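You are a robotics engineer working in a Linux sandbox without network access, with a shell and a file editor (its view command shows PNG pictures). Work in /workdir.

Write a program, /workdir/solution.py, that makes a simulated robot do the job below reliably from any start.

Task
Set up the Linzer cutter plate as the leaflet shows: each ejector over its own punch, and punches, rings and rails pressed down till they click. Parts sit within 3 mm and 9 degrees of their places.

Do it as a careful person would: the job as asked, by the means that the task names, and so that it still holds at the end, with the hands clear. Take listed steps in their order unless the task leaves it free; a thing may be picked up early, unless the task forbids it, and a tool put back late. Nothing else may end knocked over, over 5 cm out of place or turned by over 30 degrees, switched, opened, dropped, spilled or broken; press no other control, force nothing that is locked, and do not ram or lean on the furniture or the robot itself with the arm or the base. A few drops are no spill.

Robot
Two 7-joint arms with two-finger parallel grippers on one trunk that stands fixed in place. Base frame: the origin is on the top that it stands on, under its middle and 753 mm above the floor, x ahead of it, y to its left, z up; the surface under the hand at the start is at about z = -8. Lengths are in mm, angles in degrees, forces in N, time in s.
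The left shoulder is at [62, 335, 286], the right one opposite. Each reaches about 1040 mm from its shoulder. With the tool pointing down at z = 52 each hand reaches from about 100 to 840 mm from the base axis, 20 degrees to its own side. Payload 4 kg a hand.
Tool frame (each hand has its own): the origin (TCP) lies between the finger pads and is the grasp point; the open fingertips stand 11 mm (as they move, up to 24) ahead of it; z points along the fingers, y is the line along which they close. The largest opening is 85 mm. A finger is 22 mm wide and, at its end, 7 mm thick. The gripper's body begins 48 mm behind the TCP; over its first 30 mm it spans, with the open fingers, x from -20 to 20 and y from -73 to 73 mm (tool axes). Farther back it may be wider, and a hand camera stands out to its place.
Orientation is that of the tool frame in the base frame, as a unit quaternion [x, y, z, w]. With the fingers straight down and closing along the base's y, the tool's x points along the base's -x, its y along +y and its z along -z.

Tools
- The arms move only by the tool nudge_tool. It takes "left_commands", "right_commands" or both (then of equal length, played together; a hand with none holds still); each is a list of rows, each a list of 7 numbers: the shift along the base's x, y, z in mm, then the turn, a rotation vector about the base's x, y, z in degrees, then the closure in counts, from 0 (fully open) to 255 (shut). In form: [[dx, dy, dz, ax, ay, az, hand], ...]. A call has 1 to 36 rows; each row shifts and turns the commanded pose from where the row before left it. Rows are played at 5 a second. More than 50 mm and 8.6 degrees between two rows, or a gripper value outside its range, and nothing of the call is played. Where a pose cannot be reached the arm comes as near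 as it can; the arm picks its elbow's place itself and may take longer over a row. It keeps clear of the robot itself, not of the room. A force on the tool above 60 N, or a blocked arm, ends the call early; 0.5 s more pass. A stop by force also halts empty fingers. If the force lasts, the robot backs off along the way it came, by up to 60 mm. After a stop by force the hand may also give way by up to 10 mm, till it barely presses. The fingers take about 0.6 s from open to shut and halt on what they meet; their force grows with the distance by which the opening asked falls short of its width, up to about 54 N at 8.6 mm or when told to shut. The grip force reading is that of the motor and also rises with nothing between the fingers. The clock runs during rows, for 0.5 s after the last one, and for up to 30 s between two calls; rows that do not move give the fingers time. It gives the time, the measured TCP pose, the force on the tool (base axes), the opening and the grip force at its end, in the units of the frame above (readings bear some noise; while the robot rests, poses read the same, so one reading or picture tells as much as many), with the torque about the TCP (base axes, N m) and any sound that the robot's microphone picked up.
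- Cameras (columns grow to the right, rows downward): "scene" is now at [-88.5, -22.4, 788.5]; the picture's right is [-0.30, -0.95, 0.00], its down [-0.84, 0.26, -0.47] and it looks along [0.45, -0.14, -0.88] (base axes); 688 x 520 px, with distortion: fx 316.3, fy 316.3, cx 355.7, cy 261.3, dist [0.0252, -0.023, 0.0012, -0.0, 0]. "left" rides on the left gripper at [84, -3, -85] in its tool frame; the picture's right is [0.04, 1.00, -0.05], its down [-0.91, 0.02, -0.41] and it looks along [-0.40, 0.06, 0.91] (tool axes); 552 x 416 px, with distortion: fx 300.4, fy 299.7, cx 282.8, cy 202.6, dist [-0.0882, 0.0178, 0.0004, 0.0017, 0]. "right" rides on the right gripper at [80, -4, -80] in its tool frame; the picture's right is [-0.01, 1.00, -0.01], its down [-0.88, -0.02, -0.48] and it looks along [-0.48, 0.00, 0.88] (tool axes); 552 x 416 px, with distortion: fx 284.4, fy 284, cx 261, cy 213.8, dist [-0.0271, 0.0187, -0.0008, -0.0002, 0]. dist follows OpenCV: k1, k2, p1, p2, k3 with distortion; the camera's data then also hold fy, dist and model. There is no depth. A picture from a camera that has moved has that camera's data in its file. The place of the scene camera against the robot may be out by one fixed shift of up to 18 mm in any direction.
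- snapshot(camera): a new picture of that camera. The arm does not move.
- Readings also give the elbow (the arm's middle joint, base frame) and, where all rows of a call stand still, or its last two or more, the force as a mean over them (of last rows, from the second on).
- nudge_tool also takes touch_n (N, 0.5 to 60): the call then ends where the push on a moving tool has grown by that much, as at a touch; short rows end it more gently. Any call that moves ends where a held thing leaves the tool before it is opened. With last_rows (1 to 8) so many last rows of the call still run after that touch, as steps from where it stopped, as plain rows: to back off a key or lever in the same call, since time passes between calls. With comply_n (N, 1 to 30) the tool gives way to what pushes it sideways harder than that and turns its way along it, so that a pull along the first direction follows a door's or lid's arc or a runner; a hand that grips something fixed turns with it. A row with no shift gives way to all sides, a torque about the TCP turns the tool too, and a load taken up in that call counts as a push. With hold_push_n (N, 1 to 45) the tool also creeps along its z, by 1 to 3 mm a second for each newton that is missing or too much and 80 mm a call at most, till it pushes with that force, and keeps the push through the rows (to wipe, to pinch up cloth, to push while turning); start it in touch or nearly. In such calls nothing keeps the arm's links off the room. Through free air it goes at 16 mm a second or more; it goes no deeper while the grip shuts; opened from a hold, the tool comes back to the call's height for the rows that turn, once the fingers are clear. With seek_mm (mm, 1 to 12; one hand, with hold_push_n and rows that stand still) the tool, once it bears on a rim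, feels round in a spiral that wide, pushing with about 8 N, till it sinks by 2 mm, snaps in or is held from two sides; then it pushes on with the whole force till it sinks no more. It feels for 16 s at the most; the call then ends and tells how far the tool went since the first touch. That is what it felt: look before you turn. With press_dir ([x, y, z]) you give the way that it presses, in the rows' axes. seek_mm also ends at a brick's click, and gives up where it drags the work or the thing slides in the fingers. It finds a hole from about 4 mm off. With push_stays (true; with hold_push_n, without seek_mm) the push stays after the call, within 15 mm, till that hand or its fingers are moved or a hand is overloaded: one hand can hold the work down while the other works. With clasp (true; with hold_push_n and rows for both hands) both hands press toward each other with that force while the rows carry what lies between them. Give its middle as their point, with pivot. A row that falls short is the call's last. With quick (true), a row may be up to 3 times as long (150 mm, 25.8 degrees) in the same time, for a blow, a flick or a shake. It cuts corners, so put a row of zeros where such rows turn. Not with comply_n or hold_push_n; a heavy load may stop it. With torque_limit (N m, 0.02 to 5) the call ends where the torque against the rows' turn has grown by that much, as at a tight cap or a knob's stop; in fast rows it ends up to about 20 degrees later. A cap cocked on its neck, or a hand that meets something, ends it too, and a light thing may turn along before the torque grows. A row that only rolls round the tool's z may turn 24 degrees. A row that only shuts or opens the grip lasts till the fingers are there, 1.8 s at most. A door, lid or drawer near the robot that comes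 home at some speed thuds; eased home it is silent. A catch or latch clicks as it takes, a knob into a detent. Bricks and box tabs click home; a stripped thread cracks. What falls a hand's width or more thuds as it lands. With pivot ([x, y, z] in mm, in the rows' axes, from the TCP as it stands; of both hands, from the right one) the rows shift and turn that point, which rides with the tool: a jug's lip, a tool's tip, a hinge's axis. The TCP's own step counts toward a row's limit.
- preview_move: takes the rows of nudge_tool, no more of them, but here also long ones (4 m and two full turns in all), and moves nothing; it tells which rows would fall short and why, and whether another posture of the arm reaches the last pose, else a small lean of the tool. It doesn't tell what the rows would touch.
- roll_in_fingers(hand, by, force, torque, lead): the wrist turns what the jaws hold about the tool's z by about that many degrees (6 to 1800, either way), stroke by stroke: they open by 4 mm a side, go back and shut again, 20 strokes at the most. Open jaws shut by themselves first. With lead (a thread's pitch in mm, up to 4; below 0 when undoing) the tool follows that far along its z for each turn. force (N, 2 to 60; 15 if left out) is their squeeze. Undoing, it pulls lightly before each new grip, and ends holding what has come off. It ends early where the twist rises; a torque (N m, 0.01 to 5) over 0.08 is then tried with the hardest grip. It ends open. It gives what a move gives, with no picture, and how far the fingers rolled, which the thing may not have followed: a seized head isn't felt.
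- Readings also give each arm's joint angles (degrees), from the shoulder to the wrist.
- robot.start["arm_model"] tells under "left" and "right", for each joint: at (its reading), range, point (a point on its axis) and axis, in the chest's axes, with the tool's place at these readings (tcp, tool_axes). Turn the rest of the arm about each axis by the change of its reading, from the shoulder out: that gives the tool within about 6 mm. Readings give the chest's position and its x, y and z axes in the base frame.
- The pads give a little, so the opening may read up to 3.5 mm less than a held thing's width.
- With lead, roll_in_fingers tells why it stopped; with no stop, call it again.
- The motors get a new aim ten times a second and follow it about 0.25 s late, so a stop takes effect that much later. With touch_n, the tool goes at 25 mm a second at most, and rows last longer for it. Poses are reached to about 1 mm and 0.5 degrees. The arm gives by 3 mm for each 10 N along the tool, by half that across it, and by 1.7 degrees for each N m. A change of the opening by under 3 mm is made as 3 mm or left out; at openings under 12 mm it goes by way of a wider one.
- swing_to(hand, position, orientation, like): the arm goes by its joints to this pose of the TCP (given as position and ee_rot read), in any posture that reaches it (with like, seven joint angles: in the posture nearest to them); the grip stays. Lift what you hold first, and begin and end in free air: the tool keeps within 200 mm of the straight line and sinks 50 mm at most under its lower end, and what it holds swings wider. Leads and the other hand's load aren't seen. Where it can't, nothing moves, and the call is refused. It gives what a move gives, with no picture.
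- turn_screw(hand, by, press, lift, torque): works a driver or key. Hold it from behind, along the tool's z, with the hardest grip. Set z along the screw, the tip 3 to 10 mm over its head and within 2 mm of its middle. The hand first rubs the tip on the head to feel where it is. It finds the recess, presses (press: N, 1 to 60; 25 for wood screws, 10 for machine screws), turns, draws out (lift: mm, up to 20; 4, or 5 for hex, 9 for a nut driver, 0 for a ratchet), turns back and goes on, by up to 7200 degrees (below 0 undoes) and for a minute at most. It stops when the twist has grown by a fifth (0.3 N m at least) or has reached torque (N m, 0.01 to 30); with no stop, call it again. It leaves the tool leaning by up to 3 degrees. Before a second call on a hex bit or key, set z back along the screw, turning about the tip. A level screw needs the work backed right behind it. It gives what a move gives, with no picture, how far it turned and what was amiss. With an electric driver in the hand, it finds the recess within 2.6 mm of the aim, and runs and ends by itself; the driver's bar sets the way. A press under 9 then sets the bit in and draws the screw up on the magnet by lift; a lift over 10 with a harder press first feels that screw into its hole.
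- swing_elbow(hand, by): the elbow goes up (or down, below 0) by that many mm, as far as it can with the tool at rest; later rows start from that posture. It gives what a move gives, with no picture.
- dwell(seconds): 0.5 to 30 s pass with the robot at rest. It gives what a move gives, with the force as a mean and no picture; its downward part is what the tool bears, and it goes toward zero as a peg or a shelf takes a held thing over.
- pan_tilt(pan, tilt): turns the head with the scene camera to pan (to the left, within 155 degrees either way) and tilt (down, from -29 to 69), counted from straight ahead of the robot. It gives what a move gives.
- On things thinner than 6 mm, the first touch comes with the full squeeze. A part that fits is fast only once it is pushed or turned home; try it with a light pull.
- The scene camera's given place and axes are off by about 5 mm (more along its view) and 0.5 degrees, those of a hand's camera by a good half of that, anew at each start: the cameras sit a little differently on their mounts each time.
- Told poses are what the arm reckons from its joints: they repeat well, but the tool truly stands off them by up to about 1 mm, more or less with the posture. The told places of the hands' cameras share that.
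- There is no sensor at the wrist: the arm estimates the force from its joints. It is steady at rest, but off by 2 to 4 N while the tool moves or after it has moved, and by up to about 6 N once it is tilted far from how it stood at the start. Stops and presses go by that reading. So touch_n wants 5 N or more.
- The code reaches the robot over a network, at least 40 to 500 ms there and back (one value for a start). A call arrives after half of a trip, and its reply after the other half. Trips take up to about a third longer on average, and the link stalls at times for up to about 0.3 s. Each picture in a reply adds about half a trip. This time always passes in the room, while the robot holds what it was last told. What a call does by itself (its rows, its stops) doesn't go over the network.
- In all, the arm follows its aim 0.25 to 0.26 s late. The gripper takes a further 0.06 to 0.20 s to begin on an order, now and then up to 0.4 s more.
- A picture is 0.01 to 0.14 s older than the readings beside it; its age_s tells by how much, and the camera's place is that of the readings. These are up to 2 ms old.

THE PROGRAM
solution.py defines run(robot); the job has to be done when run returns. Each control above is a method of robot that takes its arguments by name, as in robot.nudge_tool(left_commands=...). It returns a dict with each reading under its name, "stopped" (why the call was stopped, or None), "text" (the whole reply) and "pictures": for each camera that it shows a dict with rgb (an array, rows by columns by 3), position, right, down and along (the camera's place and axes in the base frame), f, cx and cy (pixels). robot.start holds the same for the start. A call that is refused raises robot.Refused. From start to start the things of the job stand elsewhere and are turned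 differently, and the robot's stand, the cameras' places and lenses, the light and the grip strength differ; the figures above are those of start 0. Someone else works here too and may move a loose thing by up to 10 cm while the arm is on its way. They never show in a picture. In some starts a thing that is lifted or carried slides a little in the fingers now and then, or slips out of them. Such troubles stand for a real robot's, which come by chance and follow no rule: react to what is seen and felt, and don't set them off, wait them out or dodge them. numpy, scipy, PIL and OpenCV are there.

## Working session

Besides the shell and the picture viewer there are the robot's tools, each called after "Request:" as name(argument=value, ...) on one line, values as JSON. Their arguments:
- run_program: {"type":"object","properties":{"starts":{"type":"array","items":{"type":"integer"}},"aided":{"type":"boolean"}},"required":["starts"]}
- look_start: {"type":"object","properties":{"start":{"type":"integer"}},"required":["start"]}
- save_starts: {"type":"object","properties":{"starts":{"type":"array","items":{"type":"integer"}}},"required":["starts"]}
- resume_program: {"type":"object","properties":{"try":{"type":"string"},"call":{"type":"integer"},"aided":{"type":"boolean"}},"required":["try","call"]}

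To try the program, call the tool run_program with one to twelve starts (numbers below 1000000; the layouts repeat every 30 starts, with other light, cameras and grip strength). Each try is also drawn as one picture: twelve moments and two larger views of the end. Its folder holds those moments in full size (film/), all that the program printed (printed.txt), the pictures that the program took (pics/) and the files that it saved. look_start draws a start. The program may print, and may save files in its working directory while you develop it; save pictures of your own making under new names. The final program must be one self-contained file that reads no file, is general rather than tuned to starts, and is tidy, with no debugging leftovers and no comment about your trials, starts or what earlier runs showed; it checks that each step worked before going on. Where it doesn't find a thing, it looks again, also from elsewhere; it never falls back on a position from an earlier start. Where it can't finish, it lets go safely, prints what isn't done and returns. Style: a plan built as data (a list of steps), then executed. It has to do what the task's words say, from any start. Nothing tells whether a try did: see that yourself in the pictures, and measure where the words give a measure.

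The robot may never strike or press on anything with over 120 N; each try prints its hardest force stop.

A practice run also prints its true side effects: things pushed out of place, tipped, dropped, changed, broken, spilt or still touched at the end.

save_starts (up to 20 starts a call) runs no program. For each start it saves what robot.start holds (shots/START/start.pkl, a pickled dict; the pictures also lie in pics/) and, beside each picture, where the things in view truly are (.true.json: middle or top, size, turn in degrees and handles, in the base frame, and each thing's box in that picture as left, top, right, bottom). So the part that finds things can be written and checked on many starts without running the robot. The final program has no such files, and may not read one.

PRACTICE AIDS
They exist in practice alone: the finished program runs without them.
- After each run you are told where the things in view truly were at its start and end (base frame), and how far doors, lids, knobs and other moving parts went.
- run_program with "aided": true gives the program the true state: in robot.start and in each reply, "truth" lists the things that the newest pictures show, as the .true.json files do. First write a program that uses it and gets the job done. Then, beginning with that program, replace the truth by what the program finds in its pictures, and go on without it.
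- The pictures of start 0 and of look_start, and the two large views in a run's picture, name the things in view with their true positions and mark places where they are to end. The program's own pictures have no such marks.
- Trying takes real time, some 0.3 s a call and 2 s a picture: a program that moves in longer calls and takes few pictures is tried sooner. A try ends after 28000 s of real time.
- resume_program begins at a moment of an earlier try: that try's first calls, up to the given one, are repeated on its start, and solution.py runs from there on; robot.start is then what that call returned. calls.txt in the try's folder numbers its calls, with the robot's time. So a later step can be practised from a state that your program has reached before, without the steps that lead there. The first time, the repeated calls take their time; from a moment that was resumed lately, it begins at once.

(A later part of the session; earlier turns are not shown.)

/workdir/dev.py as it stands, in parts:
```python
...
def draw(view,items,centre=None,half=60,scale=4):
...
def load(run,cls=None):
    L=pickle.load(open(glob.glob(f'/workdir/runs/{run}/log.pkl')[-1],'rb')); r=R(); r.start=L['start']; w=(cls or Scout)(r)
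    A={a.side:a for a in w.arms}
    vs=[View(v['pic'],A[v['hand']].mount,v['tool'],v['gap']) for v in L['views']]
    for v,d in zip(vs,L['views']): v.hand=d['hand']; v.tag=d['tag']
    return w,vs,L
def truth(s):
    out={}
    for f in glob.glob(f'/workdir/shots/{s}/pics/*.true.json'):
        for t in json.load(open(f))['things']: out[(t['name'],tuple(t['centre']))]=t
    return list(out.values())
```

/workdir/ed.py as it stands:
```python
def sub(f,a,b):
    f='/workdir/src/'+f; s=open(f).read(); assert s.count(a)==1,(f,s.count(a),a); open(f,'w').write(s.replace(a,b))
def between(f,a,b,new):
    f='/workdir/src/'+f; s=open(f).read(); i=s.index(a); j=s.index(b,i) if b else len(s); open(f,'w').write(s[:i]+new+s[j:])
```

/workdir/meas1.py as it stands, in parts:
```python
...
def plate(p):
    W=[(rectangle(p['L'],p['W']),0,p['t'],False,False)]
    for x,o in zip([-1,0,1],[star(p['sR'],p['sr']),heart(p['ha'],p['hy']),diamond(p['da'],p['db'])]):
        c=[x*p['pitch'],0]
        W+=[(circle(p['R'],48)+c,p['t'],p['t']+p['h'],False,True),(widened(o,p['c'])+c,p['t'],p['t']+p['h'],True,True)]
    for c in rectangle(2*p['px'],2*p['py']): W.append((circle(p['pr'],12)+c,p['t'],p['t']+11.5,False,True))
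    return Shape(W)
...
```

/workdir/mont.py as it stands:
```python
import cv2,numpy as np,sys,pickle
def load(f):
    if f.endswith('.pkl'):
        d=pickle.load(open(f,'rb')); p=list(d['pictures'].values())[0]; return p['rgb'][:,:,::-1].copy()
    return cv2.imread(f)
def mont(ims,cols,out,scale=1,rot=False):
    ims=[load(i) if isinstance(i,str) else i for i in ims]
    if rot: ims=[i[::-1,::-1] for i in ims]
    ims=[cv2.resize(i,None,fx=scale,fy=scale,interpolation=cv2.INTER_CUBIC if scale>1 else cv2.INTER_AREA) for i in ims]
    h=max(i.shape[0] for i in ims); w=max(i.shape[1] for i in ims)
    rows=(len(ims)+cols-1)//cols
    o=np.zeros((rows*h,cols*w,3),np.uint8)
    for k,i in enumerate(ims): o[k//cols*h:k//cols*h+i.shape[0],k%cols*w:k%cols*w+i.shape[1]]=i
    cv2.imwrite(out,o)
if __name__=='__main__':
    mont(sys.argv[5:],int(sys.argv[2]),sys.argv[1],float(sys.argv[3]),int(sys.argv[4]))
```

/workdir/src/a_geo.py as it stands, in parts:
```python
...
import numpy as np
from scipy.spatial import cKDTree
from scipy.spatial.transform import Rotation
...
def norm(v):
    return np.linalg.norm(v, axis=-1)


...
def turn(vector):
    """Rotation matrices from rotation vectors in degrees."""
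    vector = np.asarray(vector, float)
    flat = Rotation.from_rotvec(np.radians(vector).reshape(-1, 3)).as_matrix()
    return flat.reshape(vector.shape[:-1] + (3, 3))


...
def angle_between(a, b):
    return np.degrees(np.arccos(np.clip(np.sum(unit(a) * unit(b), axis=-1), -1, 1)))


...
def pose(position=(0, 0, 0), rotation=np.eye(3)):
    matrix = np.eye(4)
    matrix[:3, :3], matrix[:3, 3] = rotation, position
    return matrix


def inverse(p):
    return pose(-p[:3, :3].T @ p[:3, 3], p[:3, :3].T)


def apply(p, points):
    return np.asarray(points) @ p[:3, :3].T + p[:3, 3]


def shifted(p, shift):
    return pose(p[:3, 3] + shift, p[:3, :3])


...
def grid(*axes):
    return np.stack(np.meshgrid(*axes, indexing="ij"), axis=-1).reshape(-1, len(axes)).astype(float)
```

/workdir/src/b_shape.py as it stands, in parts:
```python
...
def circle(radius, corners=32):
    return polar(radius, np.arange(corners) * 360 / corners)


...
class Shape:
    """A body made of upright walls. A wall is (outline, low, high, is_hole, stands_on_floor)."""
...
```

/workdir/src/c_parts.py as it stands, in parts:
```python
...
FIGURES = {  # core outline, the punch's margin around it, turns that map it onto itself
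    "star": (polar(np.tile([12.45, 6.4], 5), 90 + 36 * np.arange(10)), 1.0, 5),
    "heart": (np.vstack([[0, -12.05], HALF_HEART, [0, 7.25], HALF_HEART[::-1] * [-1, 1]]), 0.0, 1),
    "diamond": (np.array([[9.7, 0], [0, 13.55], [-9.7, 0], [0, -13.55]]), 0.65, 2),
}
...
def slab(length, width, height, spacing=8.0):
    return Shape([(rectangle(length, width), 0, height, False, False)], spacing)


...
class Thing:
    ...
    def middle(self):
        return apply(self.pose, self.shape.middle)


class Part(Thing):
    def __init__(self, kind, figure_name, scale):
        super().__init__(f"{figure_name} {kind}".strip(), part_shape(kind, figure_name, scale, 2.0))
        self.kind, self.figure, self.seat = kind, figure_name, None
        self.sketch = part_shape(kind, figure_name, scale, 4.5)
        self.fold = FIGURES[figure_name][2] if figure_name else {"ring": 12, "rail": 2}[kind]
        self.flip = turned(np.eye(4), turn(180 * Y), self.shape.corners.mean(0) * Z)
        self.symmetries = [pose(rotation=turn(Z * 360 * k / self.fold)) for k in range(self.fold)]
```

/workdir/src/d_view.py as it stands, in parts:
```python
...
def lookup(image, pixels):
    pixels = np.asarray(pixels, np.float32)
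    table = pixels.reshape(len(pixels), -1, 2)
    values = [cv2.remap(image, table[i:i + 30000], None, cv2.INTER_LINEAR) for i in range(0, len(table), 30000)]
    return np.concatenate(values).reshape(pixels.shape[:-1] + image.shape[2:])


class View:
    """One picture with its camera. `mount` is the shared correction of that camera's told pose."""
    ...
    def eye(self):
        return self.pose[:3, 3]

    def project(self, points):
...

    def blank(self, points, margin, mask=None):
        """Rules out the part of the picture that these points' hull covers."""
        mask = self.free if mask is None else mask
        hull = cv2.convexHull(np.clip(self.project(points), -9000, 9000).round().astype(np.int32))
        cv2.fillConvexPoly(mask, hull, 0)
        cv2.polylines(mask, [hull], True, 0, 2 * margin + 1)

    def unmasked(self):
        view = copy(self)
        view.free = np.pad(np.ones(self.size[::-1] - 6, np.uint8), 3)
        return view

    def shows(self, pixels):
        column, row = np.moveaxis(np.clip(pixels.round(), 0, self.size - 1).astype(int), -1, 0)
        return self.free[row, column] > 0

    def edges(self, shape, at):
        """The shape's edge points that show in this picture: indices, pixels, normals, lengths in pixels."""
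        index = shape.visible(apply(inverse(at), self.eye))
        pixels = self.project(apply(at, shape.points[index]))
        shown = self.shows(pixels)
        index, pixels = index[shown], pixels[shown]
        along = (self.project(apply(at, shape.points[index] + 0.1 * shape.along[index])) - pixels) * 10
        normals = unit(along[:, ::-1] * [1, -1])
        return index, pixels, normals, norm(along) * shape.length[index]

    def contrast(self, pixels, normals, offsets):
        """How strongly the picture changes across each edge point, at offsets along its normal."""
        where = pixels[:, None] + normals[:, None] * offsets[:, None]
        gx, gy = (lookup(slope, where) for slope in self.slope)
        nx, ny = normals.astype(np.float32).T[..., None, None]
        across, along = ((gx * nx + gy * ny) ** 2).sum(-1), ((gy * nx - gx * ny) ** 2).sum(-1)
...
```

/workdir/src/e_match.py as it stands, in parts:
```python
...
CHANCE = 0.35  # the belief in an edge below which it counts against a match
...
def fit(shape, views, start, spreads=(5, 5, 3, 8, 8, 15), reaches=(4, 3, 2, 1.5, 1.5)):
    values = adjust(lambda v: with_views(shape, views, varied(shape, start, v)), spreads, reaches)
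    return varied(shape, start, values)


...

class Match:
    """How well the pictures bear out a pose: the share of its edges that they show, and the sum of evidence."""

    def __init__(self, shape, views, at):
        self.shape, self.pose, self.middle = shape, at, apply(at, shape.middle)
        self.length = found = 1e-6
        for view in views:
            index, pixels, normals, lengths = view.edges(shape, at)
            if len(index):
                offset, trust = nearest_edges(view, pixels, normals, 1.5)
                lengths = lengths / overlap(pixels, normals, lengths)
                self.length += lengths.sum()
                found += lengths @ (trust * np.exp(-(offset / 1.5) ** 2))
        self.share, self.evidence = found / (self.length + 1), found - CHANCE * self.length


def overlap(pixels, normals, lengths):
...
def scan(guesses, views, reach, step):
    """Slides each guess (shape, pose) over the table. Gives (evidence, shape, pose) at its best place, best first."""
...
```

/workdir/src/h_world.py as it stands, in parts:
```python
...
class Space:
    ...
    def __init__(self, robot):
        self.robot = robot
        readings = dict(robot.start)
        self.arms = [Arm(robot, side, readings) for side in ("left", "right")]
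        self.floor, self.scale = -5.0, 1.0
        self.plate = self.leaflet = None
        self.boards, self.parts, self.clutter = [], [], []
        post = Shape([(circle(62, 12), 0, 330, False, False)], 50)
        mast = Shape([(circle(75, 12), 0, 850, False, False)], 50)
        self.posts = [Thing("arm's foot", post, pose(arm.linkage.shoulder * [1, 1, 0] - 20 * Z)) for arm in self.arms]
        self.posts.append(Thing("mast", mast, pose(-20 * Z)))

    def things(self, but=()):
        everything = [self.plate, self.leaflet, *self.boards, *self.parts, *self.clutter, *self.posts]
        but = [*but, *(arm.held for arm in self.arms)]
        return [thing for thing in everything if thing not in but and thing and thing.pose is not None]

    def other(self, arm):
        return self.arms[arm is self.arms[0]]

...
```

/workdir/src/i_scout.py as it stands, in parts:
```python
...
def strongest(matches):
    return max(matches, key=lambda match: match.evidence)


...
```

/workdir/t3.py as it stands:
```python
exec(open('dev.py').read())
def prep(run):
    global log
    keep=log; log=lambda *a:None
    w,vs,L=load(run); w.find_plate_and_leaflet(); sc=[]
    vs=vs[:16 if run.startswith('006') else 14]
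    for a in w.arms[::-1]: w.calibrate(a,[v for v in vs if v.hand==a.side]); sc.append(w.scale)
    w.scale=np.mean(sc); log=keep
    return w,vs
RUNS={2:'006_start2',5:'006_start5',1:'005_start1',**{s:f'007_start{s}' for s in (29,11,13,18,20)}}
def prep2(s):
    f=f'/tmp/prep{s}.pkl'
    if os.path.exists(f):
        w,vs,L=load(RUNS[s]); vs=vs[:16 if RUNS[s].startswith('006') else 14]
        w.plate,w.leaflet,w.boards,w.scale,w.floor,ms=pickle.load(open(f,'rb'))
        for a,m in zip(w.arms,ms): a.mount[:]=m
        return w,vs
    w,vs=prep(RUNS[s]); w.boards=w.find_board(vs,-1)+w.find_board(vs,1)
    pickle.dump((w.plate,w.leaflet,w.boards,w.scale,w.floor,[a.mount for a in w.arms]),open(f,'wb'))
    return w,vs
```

View /workdir/v/a.png

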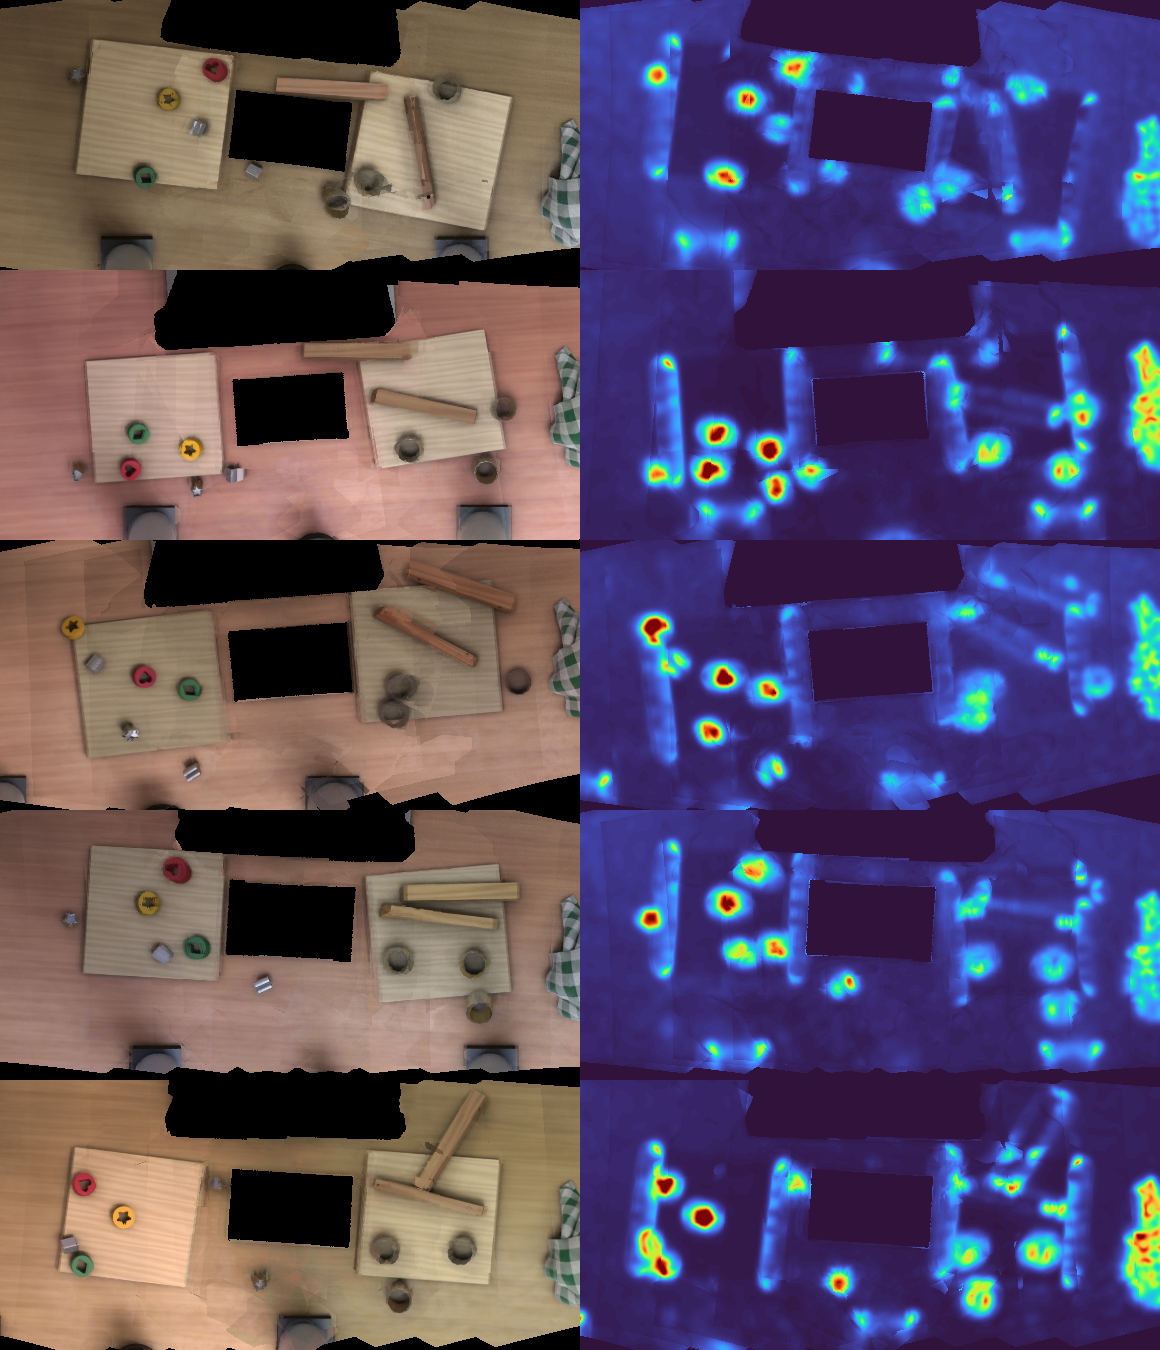

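```bash
cd /workdir && python3 - <<'EOF'
from ed import *
sub('h_world.py','''        post = Shape([(circle(62, 12), 0, 330, False, False)], 50)
''','''        post = slab(110, 110, 330, 50)
''')
sub('d_view.py','''    def unmasked(self):
        view = copy(self)
        view.free = np.pad(np.ones(self.size[::-1] - 6, np.uint8), 3)
        return view
''','''    def unmasked(self):
        view = copy(self)
        view.free = np.pad(np.ones(self.size[::-1] - 6, np.uint8), 3)
        return view

    def without(self, things, boards=()):
        """This picture with the things, and the boards' edges, ruled out."""
        view = copy(self)
        view.free = self.free.copy()
        for thing in things:
            view.blank(apply(thing.pose, thing.shape.points), 2)
        for board in boards:
            for normal in (X, Y, -X, -Y):
                view.blank(apply(board.pose, board.shape.points[board.shape.face_a @ normal > 0.9]), 3)
        return view

    def busyness(self, points):
        """How much the picture round each point shows edges of all directions, unlike wood grain."""
        gx, gy = self.slope
        weight = self.free / ((gx * gx + gy * gy).sum(2) + (6 * self.grain) ** 2)
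        a, b, c = (cv2.GaussianBlur((p * q).sum(2) * weight, (0, 0), 2700 / self.eye[2])
                   for p, q in ((gx, gx), (gx, gy), (gy, gy)))
        return lookup((a + c) / 2 - np.hypot((a - c) / 2, b), self.project(points))
''')
sub('d_view.py','''    def blank(self, points, margin, mask=None):
        """Rules out the part of the picture that these points' hull covers."""
        mask = self.free if mask is None else mask
        hull = cv2.convexHull(np.clip(self.project(points), -9000, 9000).round().astype(np.int32))
        cv2.fillConvexPoly(mask, hull, 0)
        cv2.polylines(mask, [hull], True, 0, 2 * margin + 1)
''','''    def blank(self, points, margin):
        """Rules out the part of the picture that these points' hull covers."""
        ahead = points[(points - self.eye) @ self.pose[:3, 2] > 10]
        if len(ahead):
            hull = cv2.convexHull(self.project(ahead).round().astype(np.int32))
            cv2.fillConvexPoly(self.free, hull, 0)
            cv2.polylines(self.free, [hull], True, 0, 2 * margin + 1)
''')
sub('c_parts.py','''        self.symmetries = [pose(rotation=turn(Z * 360 * k / self.fold)) for k in range(self.fold)]
''','''        self.symmetries = [pose(rotation=turn(Z * 360 * k / self.fold)) for k in range(self.fold)]

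    def attitudes(self):
        """The ways it may lie on a level top."""
        if self.kind == "rail":
            return [turn(Z * a) @ turn(X * roll) for a, roll in grid(range(0, 180, 2), [0, 90])]
        spins = turn(np.outer(np.arange(0, 360 / self.fold, 15), Z))
        lying = [turn(Z * a) @ turn(X * 90) @ spin for a in range(0, 180, 15) for spin in spins]
        return [*spins, *(lying if self.kind == "punch" else [])]
''')
sub('e_match.py','''        self.shape, self.pose, self.middle = shape, at, apply(at, shape.middle)
''','''        super().__init__("match", shape, at)
''')
sub('e_match.py','class Match:','class Match(Thing):')
s=open('src/i_scout.py').read().rstrip()+'''

    def resting_poses(self, part, spot, reach):
        """How the part might lie near the spot: on the table, on a board or leaning on a board's edge."""
        supports, on_table = [], True
        for board in self.boards:
            local = apply(inverse(board.pose), [*spot, 0])[:2]
            side = abs(local).argmax()
            beyond = abs(local[side]) - board.shape.outline.max()
            on_table &= beyond > -reach
            if beyond < reach:
                supports.append((board.pose[2, 3] + board.shape.height, np.eye(3)))
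            if -reach < beyond < reach + 15 and part.kind != "rail":
                hinge = np.cross(Z, board.pose[:3, side]) * np.sign(local[side])
                supports += [(self.floor, turn(hinge * lean)) for lean in (15, 28)]
        poses = []
        for level, lean in supports + [(self.floor, np.eye(3))] * int(on_table):
            for attitude in part.attitudes():
                at = pose(rotation=lean @ attitude) @ pose(-part.shape.middle)
                poses.append(shifted(at, [*spot, level - apply(at, part.shape.corners)[:, 2].min()]))
        return poses

    def best_match(self, part, views, spot, reach, step, tries=6):
        views = [view for view in views if view.covers([*spot, self.floor + 20], part.shape.radius + reach)]
        guesses = [(part.sketch, at) for at in self.resting_poses(part, spot, reach)]
        found = [at for _, _, at in scan(guesses, views, reach, step)[:tries]]
        return strongest(Match(part.shape, views, fit(part.shape, views, at)) for at in found)

    def busy_map(self, views, centre, reaches):
        """A grid of spots on the table, and how busy the pictures are there, known things aside."""
        axes = [np.arange(c - r, c + r, 4.0) for c, r in zip(centre, reaches)]
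        spots = grid(*axes, [self.floor + 20])
        total, count = 0.0, 0.3
        for view in views:
            seen = view.shows(view.project(spots)) & (norm(spots - view.eye) < 420)
            total, count = total + seen * view.without(self.things(self.boards), self.boards).busyness(spots), count + seen
        shape = [len(axis) for axis in axes]
        return spots[:, :2].reshape(*shape, 2), (total / count).reshape(shape)

    def find_parts(self, parts, views, centre, reaches):
        """Looks for the parts within the given reaches (along x and y) of the centre; sets the poses of those found."""
        for kind in ("rail", "ejector", "ring", "punch"):
            wanted = [part for part in parts if part.kind == kind]
            if not wanted:
                continue
            if kind == "rail":
                tiles = [np.linspace(c - r + 75, c + r - 75, int(np.ceil(r / 75))) for c, r in zip(centre, reaches)]
                places, reach, step = grid(*tiles), 80, 4
            else:
                spots, busy = self.busy_map(views, centre, reaches)
                peaks = ndimage.gaussian_filter(busy, 1 if kind == "punch" else 3) - ndimage.median_filter(busy, 25)
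                tops = (peaks == ndimage.maximum_filter(peaks, 7)) & (peaks > 0.012)
                places, reach, step = spots[tops][np.argsort(-peaks[tops])][:8 if kind == "punch" else 20], 24, 2
            self.assign(wanted, views, list(places), reach, step)

    def assign(self, wanted, views, places, reach, step):
        """Gives each part the best match among the places, the surest first."""
        matches, stale = {}, range(len(places))
        while wanted:
            clear = [view.without(self.things(self.boards)) for view in views]
            for part in {part.name: part for part in wanted}.values():
                for k in stale:
                    matches[part.name, k] = self.best_match(part, clear, places[k], reach, step)
            options = [(match, part) for part in wanted for (name, _), match in matches.items() if name == part.name]
            match, part = max(options, key=lambda option: option[0].merit, default=(None, None))
            log("assign", part.name, match.middle.round(), round(match.share, 2), round(match.merit, 1), [(round(m.share, 2), round(m.merit, 1)) for m in sorted([m for m, p in options if norm(m.middle - match.middle) > 20], key=lambda m: -m.merit)[:len(wanted) == 1]]) if match else 0  # DEV
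            if not match or match.share < 0.5:
                return
            part.pose, wanted = match.pose, [other for other in wanted if other is not part]
            stale = {k for (_, k), other in matches.items()
                     if part.shape.distance(apply(inverse(part.pose) @ other.pose, other.shape.points)).min() < 2}


'''
open('src/i_scout.py','w').write(s)
sub('e_match.py','''        self.share, self.evidence = found / (self.length + 1), found - CHANCE * self.length
''','''        self.share, self.evidence = found / (self.length + 1), found - CHANCE * self.length
        self.merit = (self.share - CHANCE) * self.length ** 0.25
''')
sub('d_view.py','''    def edges(self, shape, at):''','''    def covers(self, point, radius):
        """Whether anything within the radius of the point may show, and from near enough to tell."""
        distance = norm(point - self.eye)
        outside = abs(self.project(np.array(point)) - self.size / 2) - self.size / 2
        return distance < 400 + radius / 2 and outside.max() < radius * self.focal[0] / distance

    def edges(self, shape, at):''')
sub('a_geo.py','from scipy.spatial import','from scipy import ndimage\nfrom scipy.spatial import')
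EOF
cat >> t3.py <<'EOF'
def kit(w):
    w.parts=[Part(k,f,w.scale) for k in ('punch','ejector') for f in FIGURES]+[Part('ring','',w.scale) for _ in range(3)]+[Part('rail','',w.scale) for _ in range(2)]
def check(w,s):
    out=[]
    for p in w.parts:
        if p.pose is None: out.append(f'{p.name} MISSING'); continue
        ts=[t for t in truth(s) if t['name'].endswith(p.name)]
        if not ts: continue
        t=min(ts,key=lambda t:norm(p.middle-t['centre'])); e=norm(p.middle-t['centre']); tl=angle_between(p.pose[:3,2],Z); tl=min(tl,180-tl); tt=min(t['tilt'],180-t['tilt'])
        if e>3 or abs(tl-tt)>6: out.append(f'{p.name} err {e:.0f} tilt {tl:.0f}/{tt}')
    return out
EOF
cat > t4.py <<'EOF'
exec(open('t3.py').read())
for s in map(int,sys.argv[1:]):
    w,vs=prep2(s); kit(w); t=time.time(); rec=[]
    log=lambda *a: rec.append(' '.join(map(str,[a[1][:3]+a[1][-5:-4],*a[3:]])).replace(' []',''))
    w.find_parts(w.parts,vs,[335,w.plate.middle[1]],[240,540]); print(s,round(time.time()-t),check(w,s)); print('   ',' | '.join(rec))
EOF
python3 t4.py 2 5 1 29 > /tmp/a.txt 2>&1 & python3 t4.py 11 13 18 20 > /tmp/b.txt 2>&1; wait; cat /tmp/a.txt /tmp/b.txt
```

```text
2 60 []
    rai 0.65 2.9 | rai 0.61 1.9 [(0.54, 1.4)] | heae 0.77 2.9 | stae 0.76 2.6 | diae 0.8 2.5 [(0.4, 0.2)] | rin 0.69 2.1 | rin 0.56 1.4 | rin 0.57 1.2 [(0.38, 0.1)] | diap 0.6 1.6 | heap 0.62 1.6 | stap 0.6 1.1 [(0.44, 0.3)]
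5 50 ['heart punch err 5 tilt 85/90']
    rai 0.73 2.9 | rai 0.75 2.7 [(0.61, 1.7)] | stae 0.81 3.7 | diae 0.88 3.1 | heae 0.84 2.7 [(0.47, 0.5)] | rin 0.73 2.4 | rin 0.72 2.0 | rin 0.72 1.9 [(0.56, 0.4)] | heap 0.81 1.9 | diap 0.71 1.5 | stap 0.56 1.2 [(0.5, 0.5)]
1 57 []
    rai 0.76 3.1 | rai 0.66 2.1 [(0.59, 1.7)] | diae 0.87 2.9 | stae 0.82 2.7 | heae 0.84 2.6 [(0.65, 0.7)] | rin 0.73 2.2 | rin 0.71 2.2 | rin 0.64 1.6 [(0.4, 0.2)] | diap 0.81 2.3 | heap 0.65 1.6 | stap 0.63 1.4 [(0.5, 0.4)]
29 45 ['ring err 100 tilt 2/0']
    rai 0.74 2.7 | rai 0.67 2.4 [(0.57, 1.4)] | heae 0.88 2.8 | diae 0.85 2.7 | stae 0.83 2.7 [(0.61, 0.8)] | rin 0.71 1.9 | rin 0.68 1.9 | rin 0.63 1.8 [(0.63, 0.4)] | diap 0.85 2.2 | heap 0.63 1.6 | stap 0.6 1.6 [(0.43, 0.3)]
11 50 []
    rai 0.75 3.4 | rai 0.71 2.6 [(0.58, 1.6)] | stae 0.71 2.4 | diae 0.78 2.4 | heae 0.8 2.3 [(0.6, 0.9)] | rin 0.79 2.2 | rin 0.76 2.0 | rin 0.7 2.0 [(0.41, 0.2)] | diap 0.74 1.9 | heap 0.73 1.7 | stap 0.64 1.4 [(0.61, 1.0)]
13 54 []
    rai 0.8 3.3 | rai 0.76 2.9 [(0.82, 2.5)] | diae 0.87 3.4 | stae 0.74 2.9 | heae 0.88 2.8 [(0.5, 0.8)] | rin 0.7 2.3 | rin 0.73 2.1 | rin 0.71 1.9 [(0.42, 0.3)] | diap 0.83 2.2 | heap 0.66 1.8 | stap 0.61 1.6 [(0.49, 0.3)]
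18 51 ['ring MISSING']
    rai 0.65 2.3 | rai 0.66 2.1 [(0.57, 1.4)] | heae 0.84 2.7 | diae 0.75 2.5 | stae 0.78 2.2 [(0.64, 1.0)] | rin 0.62 1.8 | rin 0.68 1.7 | rin 0.0 -0.0 [(0.34, -0.0)] | diap 0.76 1.9 | heap 0.66 1.5 | stap 0.61 1.3 [(0.39, 0.2)]
20 51 []
    rai 0.72 2.7 | rai 0.64 2.2 [(0.49, 1.0)] | stae 0.79 2.8 | diae 0.76 2.8 | heae 0.78 2.7 [(0.52, 0.6)] | rin 0.69 2.1 | rin 0.68 1.9 | rin 0.64 1.5 [(0.4, 0.1)] | diap 0.77 2.3 | heap 0.67 1.9 | stap 0.7 1.5 [(0.42, 0.3)]
```

```bash
cd /workdir && cat > /tmp/m.py <<'EOF'
exec(open('t3.py').read())
log=lambda *a:None
for s in RUNS:
    w,vs=prep2(s); kit(w)
    spots,busy=w.busy_map(vs,[335,w.plate.middle[1]],[240,540]); out=[]
    for name,peaks in (('g3',ndimage.gaussian_filter(busy,3)-ndimage.median_filter(busy,25)),('g2p',ndimage.gaussian_filter(busy,2)-ndimage.percentile_filter(busy,25,25))):
        tops=(peaks==ndimage.maximum_filter(peaks,7))&(peaks>0.008); o=np.argsort(-peaks[tops]); P=spots[tops][o]; V=peaks[tops][o]
        r=[]
        for t in truth(s):
            if t['name'].endswith(('ring','punch')):
                d=norm(P-t['centre'][:2]); k=d.argmin(); r.append((int(k),int(d[k]),round(float(V[k]),3)))
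        print(s,name,len(P),sorted(r)[-3:],max(x[1] for x in r))
EOF
python3 /tmp/m.py
```

```text
2 g3 17 [(7, 13, 0.032), (8, 11, 0.029), (11, 11, 0.022)] 13
2 g2p 25 [(7, 15, 0.047), (8, 16, 0.047), (11, 17, 0.038)] 17
5 g3 16 [(8, 14, 0.043), (11, 4, 0.038), (15, 19, 0.023)] 19
5 g2p 22 [(7, 11, 0.074), (11, 10, 0.064), (16, 19, 0.035)] 19
1 g3 15 [(7, 15, 0.049), (8, 13, 0.046), (10, 16, 0.034)] 16
1 g2p 19 [(8, 13, 0.07), (9, 11, 0.069), (12, 16, 0.046)] 16
29 g3 17 [(6, 16, 0.061), (7, 6, 0.057), (10, 8, 0.048)] 41
29 g2p 20 [(6, 19, 0.089), (7, 6, 0.082), (12, 11, 0.071)] 41
11 g3 17 [(6, 8, 0.061), (7, 10, 0.056), (14, 11, 0.03)] 11
11 g2p 21 [(6, 12, 0.083), (7, 12, 0.077), (13, 13, 0.046)] 13
13 g3 17 [(11, 21, 0.041), (13, 12, 0.038), (15, 8, 0.033)] 21
13 g2p 25 [(12, 17, 0.059), (16, 10, 0.042), (17, 19, 0.036)] 19
18 g3 17 [(8, 20, 0.036), (11, 12, 0.031), (15, 22, 0.011)] 22
18 g2p 25 [(6, 20, 0.055), (11, 16, 0.043), (14, 22, 0.026)] 22
20 g3 16 [(6, 13, 0.041), (9, 15, 0.039), (10, 15, 0.037)] 15
20 g2p 20 [(6, 17, 0.067), (9, 15, 0.058), (10, 13, 0.053)] 17
```

```bash
cd /workdir && awk '{ if ($1=="---") s=$2; else { n=split($0,a,"] "); split(a[3],b," "); if (b[2]+0>3 && !(b[2]+0>=88 && b[2]+0<=92)) printf "%s:%s %s %s; ", s,$1,$2,b[2] } }' lst.txt; cat > /tmp/m.py <<'EOF'
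exec(open('dev.py').read())
D=pickle.load(open('runs/004_start22/views.pkl','rb'))
print([(v['hand'][0],v['tag']) for v in D['views'] if 'punch' in str(v['tag'])])
T={t['name']:t for t in D['truth']} if isinstance(D['truth'],list) else D['truth']
ims=[]
for v in D['views']:
    for n in ('star punch','heart punch','diamond punch'):
        if n in str(v['tag']):
            vw=View(v['pic'],np.eye(4)); ims.append(draw(vw,[],T[n]['centre'],42,3))
mont(ims,6,'v/a.png')
EOF
python3 /tmp/m.py | cut -c1-300
```

```text
0:heart ejector 29; 1:fluted ring 19; 2:fluted ring 16; 3:roller rail 96; 4:fluted ring 16; 10:heart ejector 17; 11:fluted ring 23; 12:fluted ring 15; 15:fluted ring 18; 15:fluted ring 20; 16:roller rail 108; 17:star ejector 22; 18:star ejector 27; 19:fluted ring 16; 20:fluted ring 17; 21:roller rail 122; 22:heart ejector 22; 22:heart punch 180; 22:fluted ring 18; 23:fluted ring 15; 25:heart ejector 30; 26:heart ejector 23; 26:roller rail 95; 30:heart ejector 29; 31:fluted ring 19; 32:fluted ring 16; 33:roller rail 96; 35:diamond punch 61; [('l', 'star punch0'), ('l', 'star punch0'), ('l', 'star punch0'), ('l', 'star punch0'), ('l', 'star punch0'), ('l', 'heart punch0'), ('l', 'heart punch0'), ('l', 'heart punch0'), ('l', 'heart punch0'), ('l', 'diamond punch0'), ('l', 'diamond punch0'), ('l', 'diamond punch0'), ('l', 'diamond punch0'Traceback (most recent call last):
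  File "/tmp/m.py", line 9, in <module>
    vw=View(v['pic'],np.eye(4)); ims.append(draw(vw,[],T[n]['centre'],42,3))
                                                       ~~~~^^^^^^^^^^
TypeError: list indices must be integers or slices, not str
```

View /workdir/v/a.png

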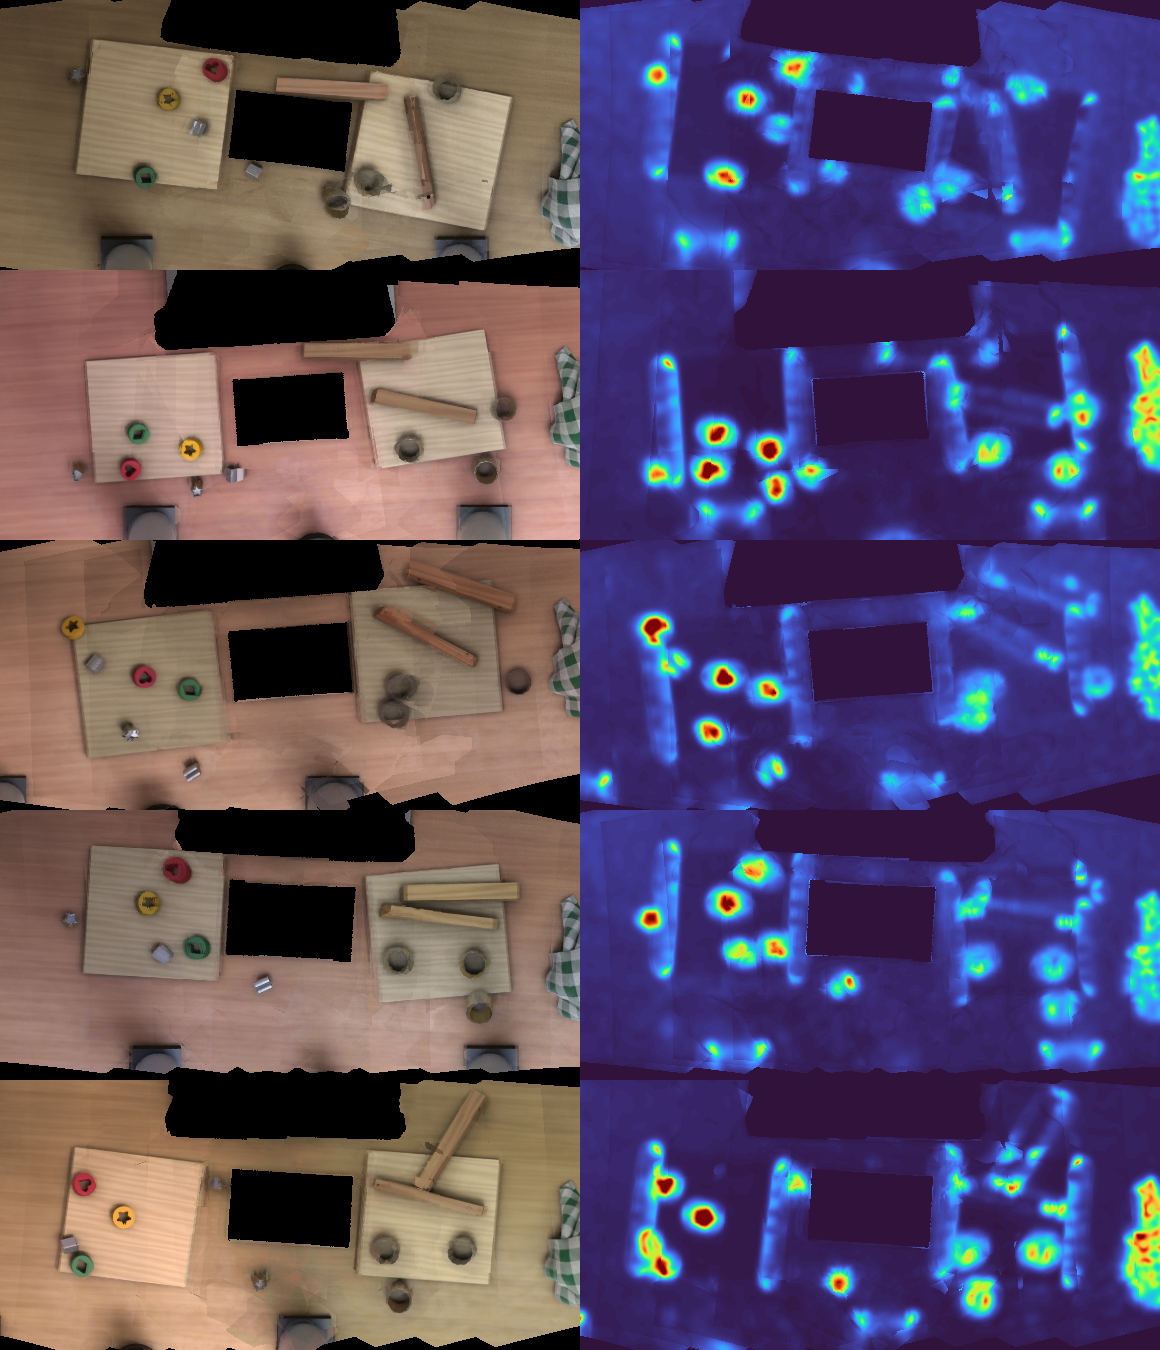

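```bash
cd /workdir && sed -i "s/T\[n\]\['centre'\]/T[n][0]['centre']/; /^print/d" /tmp/m.py && rm v/a.png && python3 /tmp/m.py
```

```text
(no output)
```

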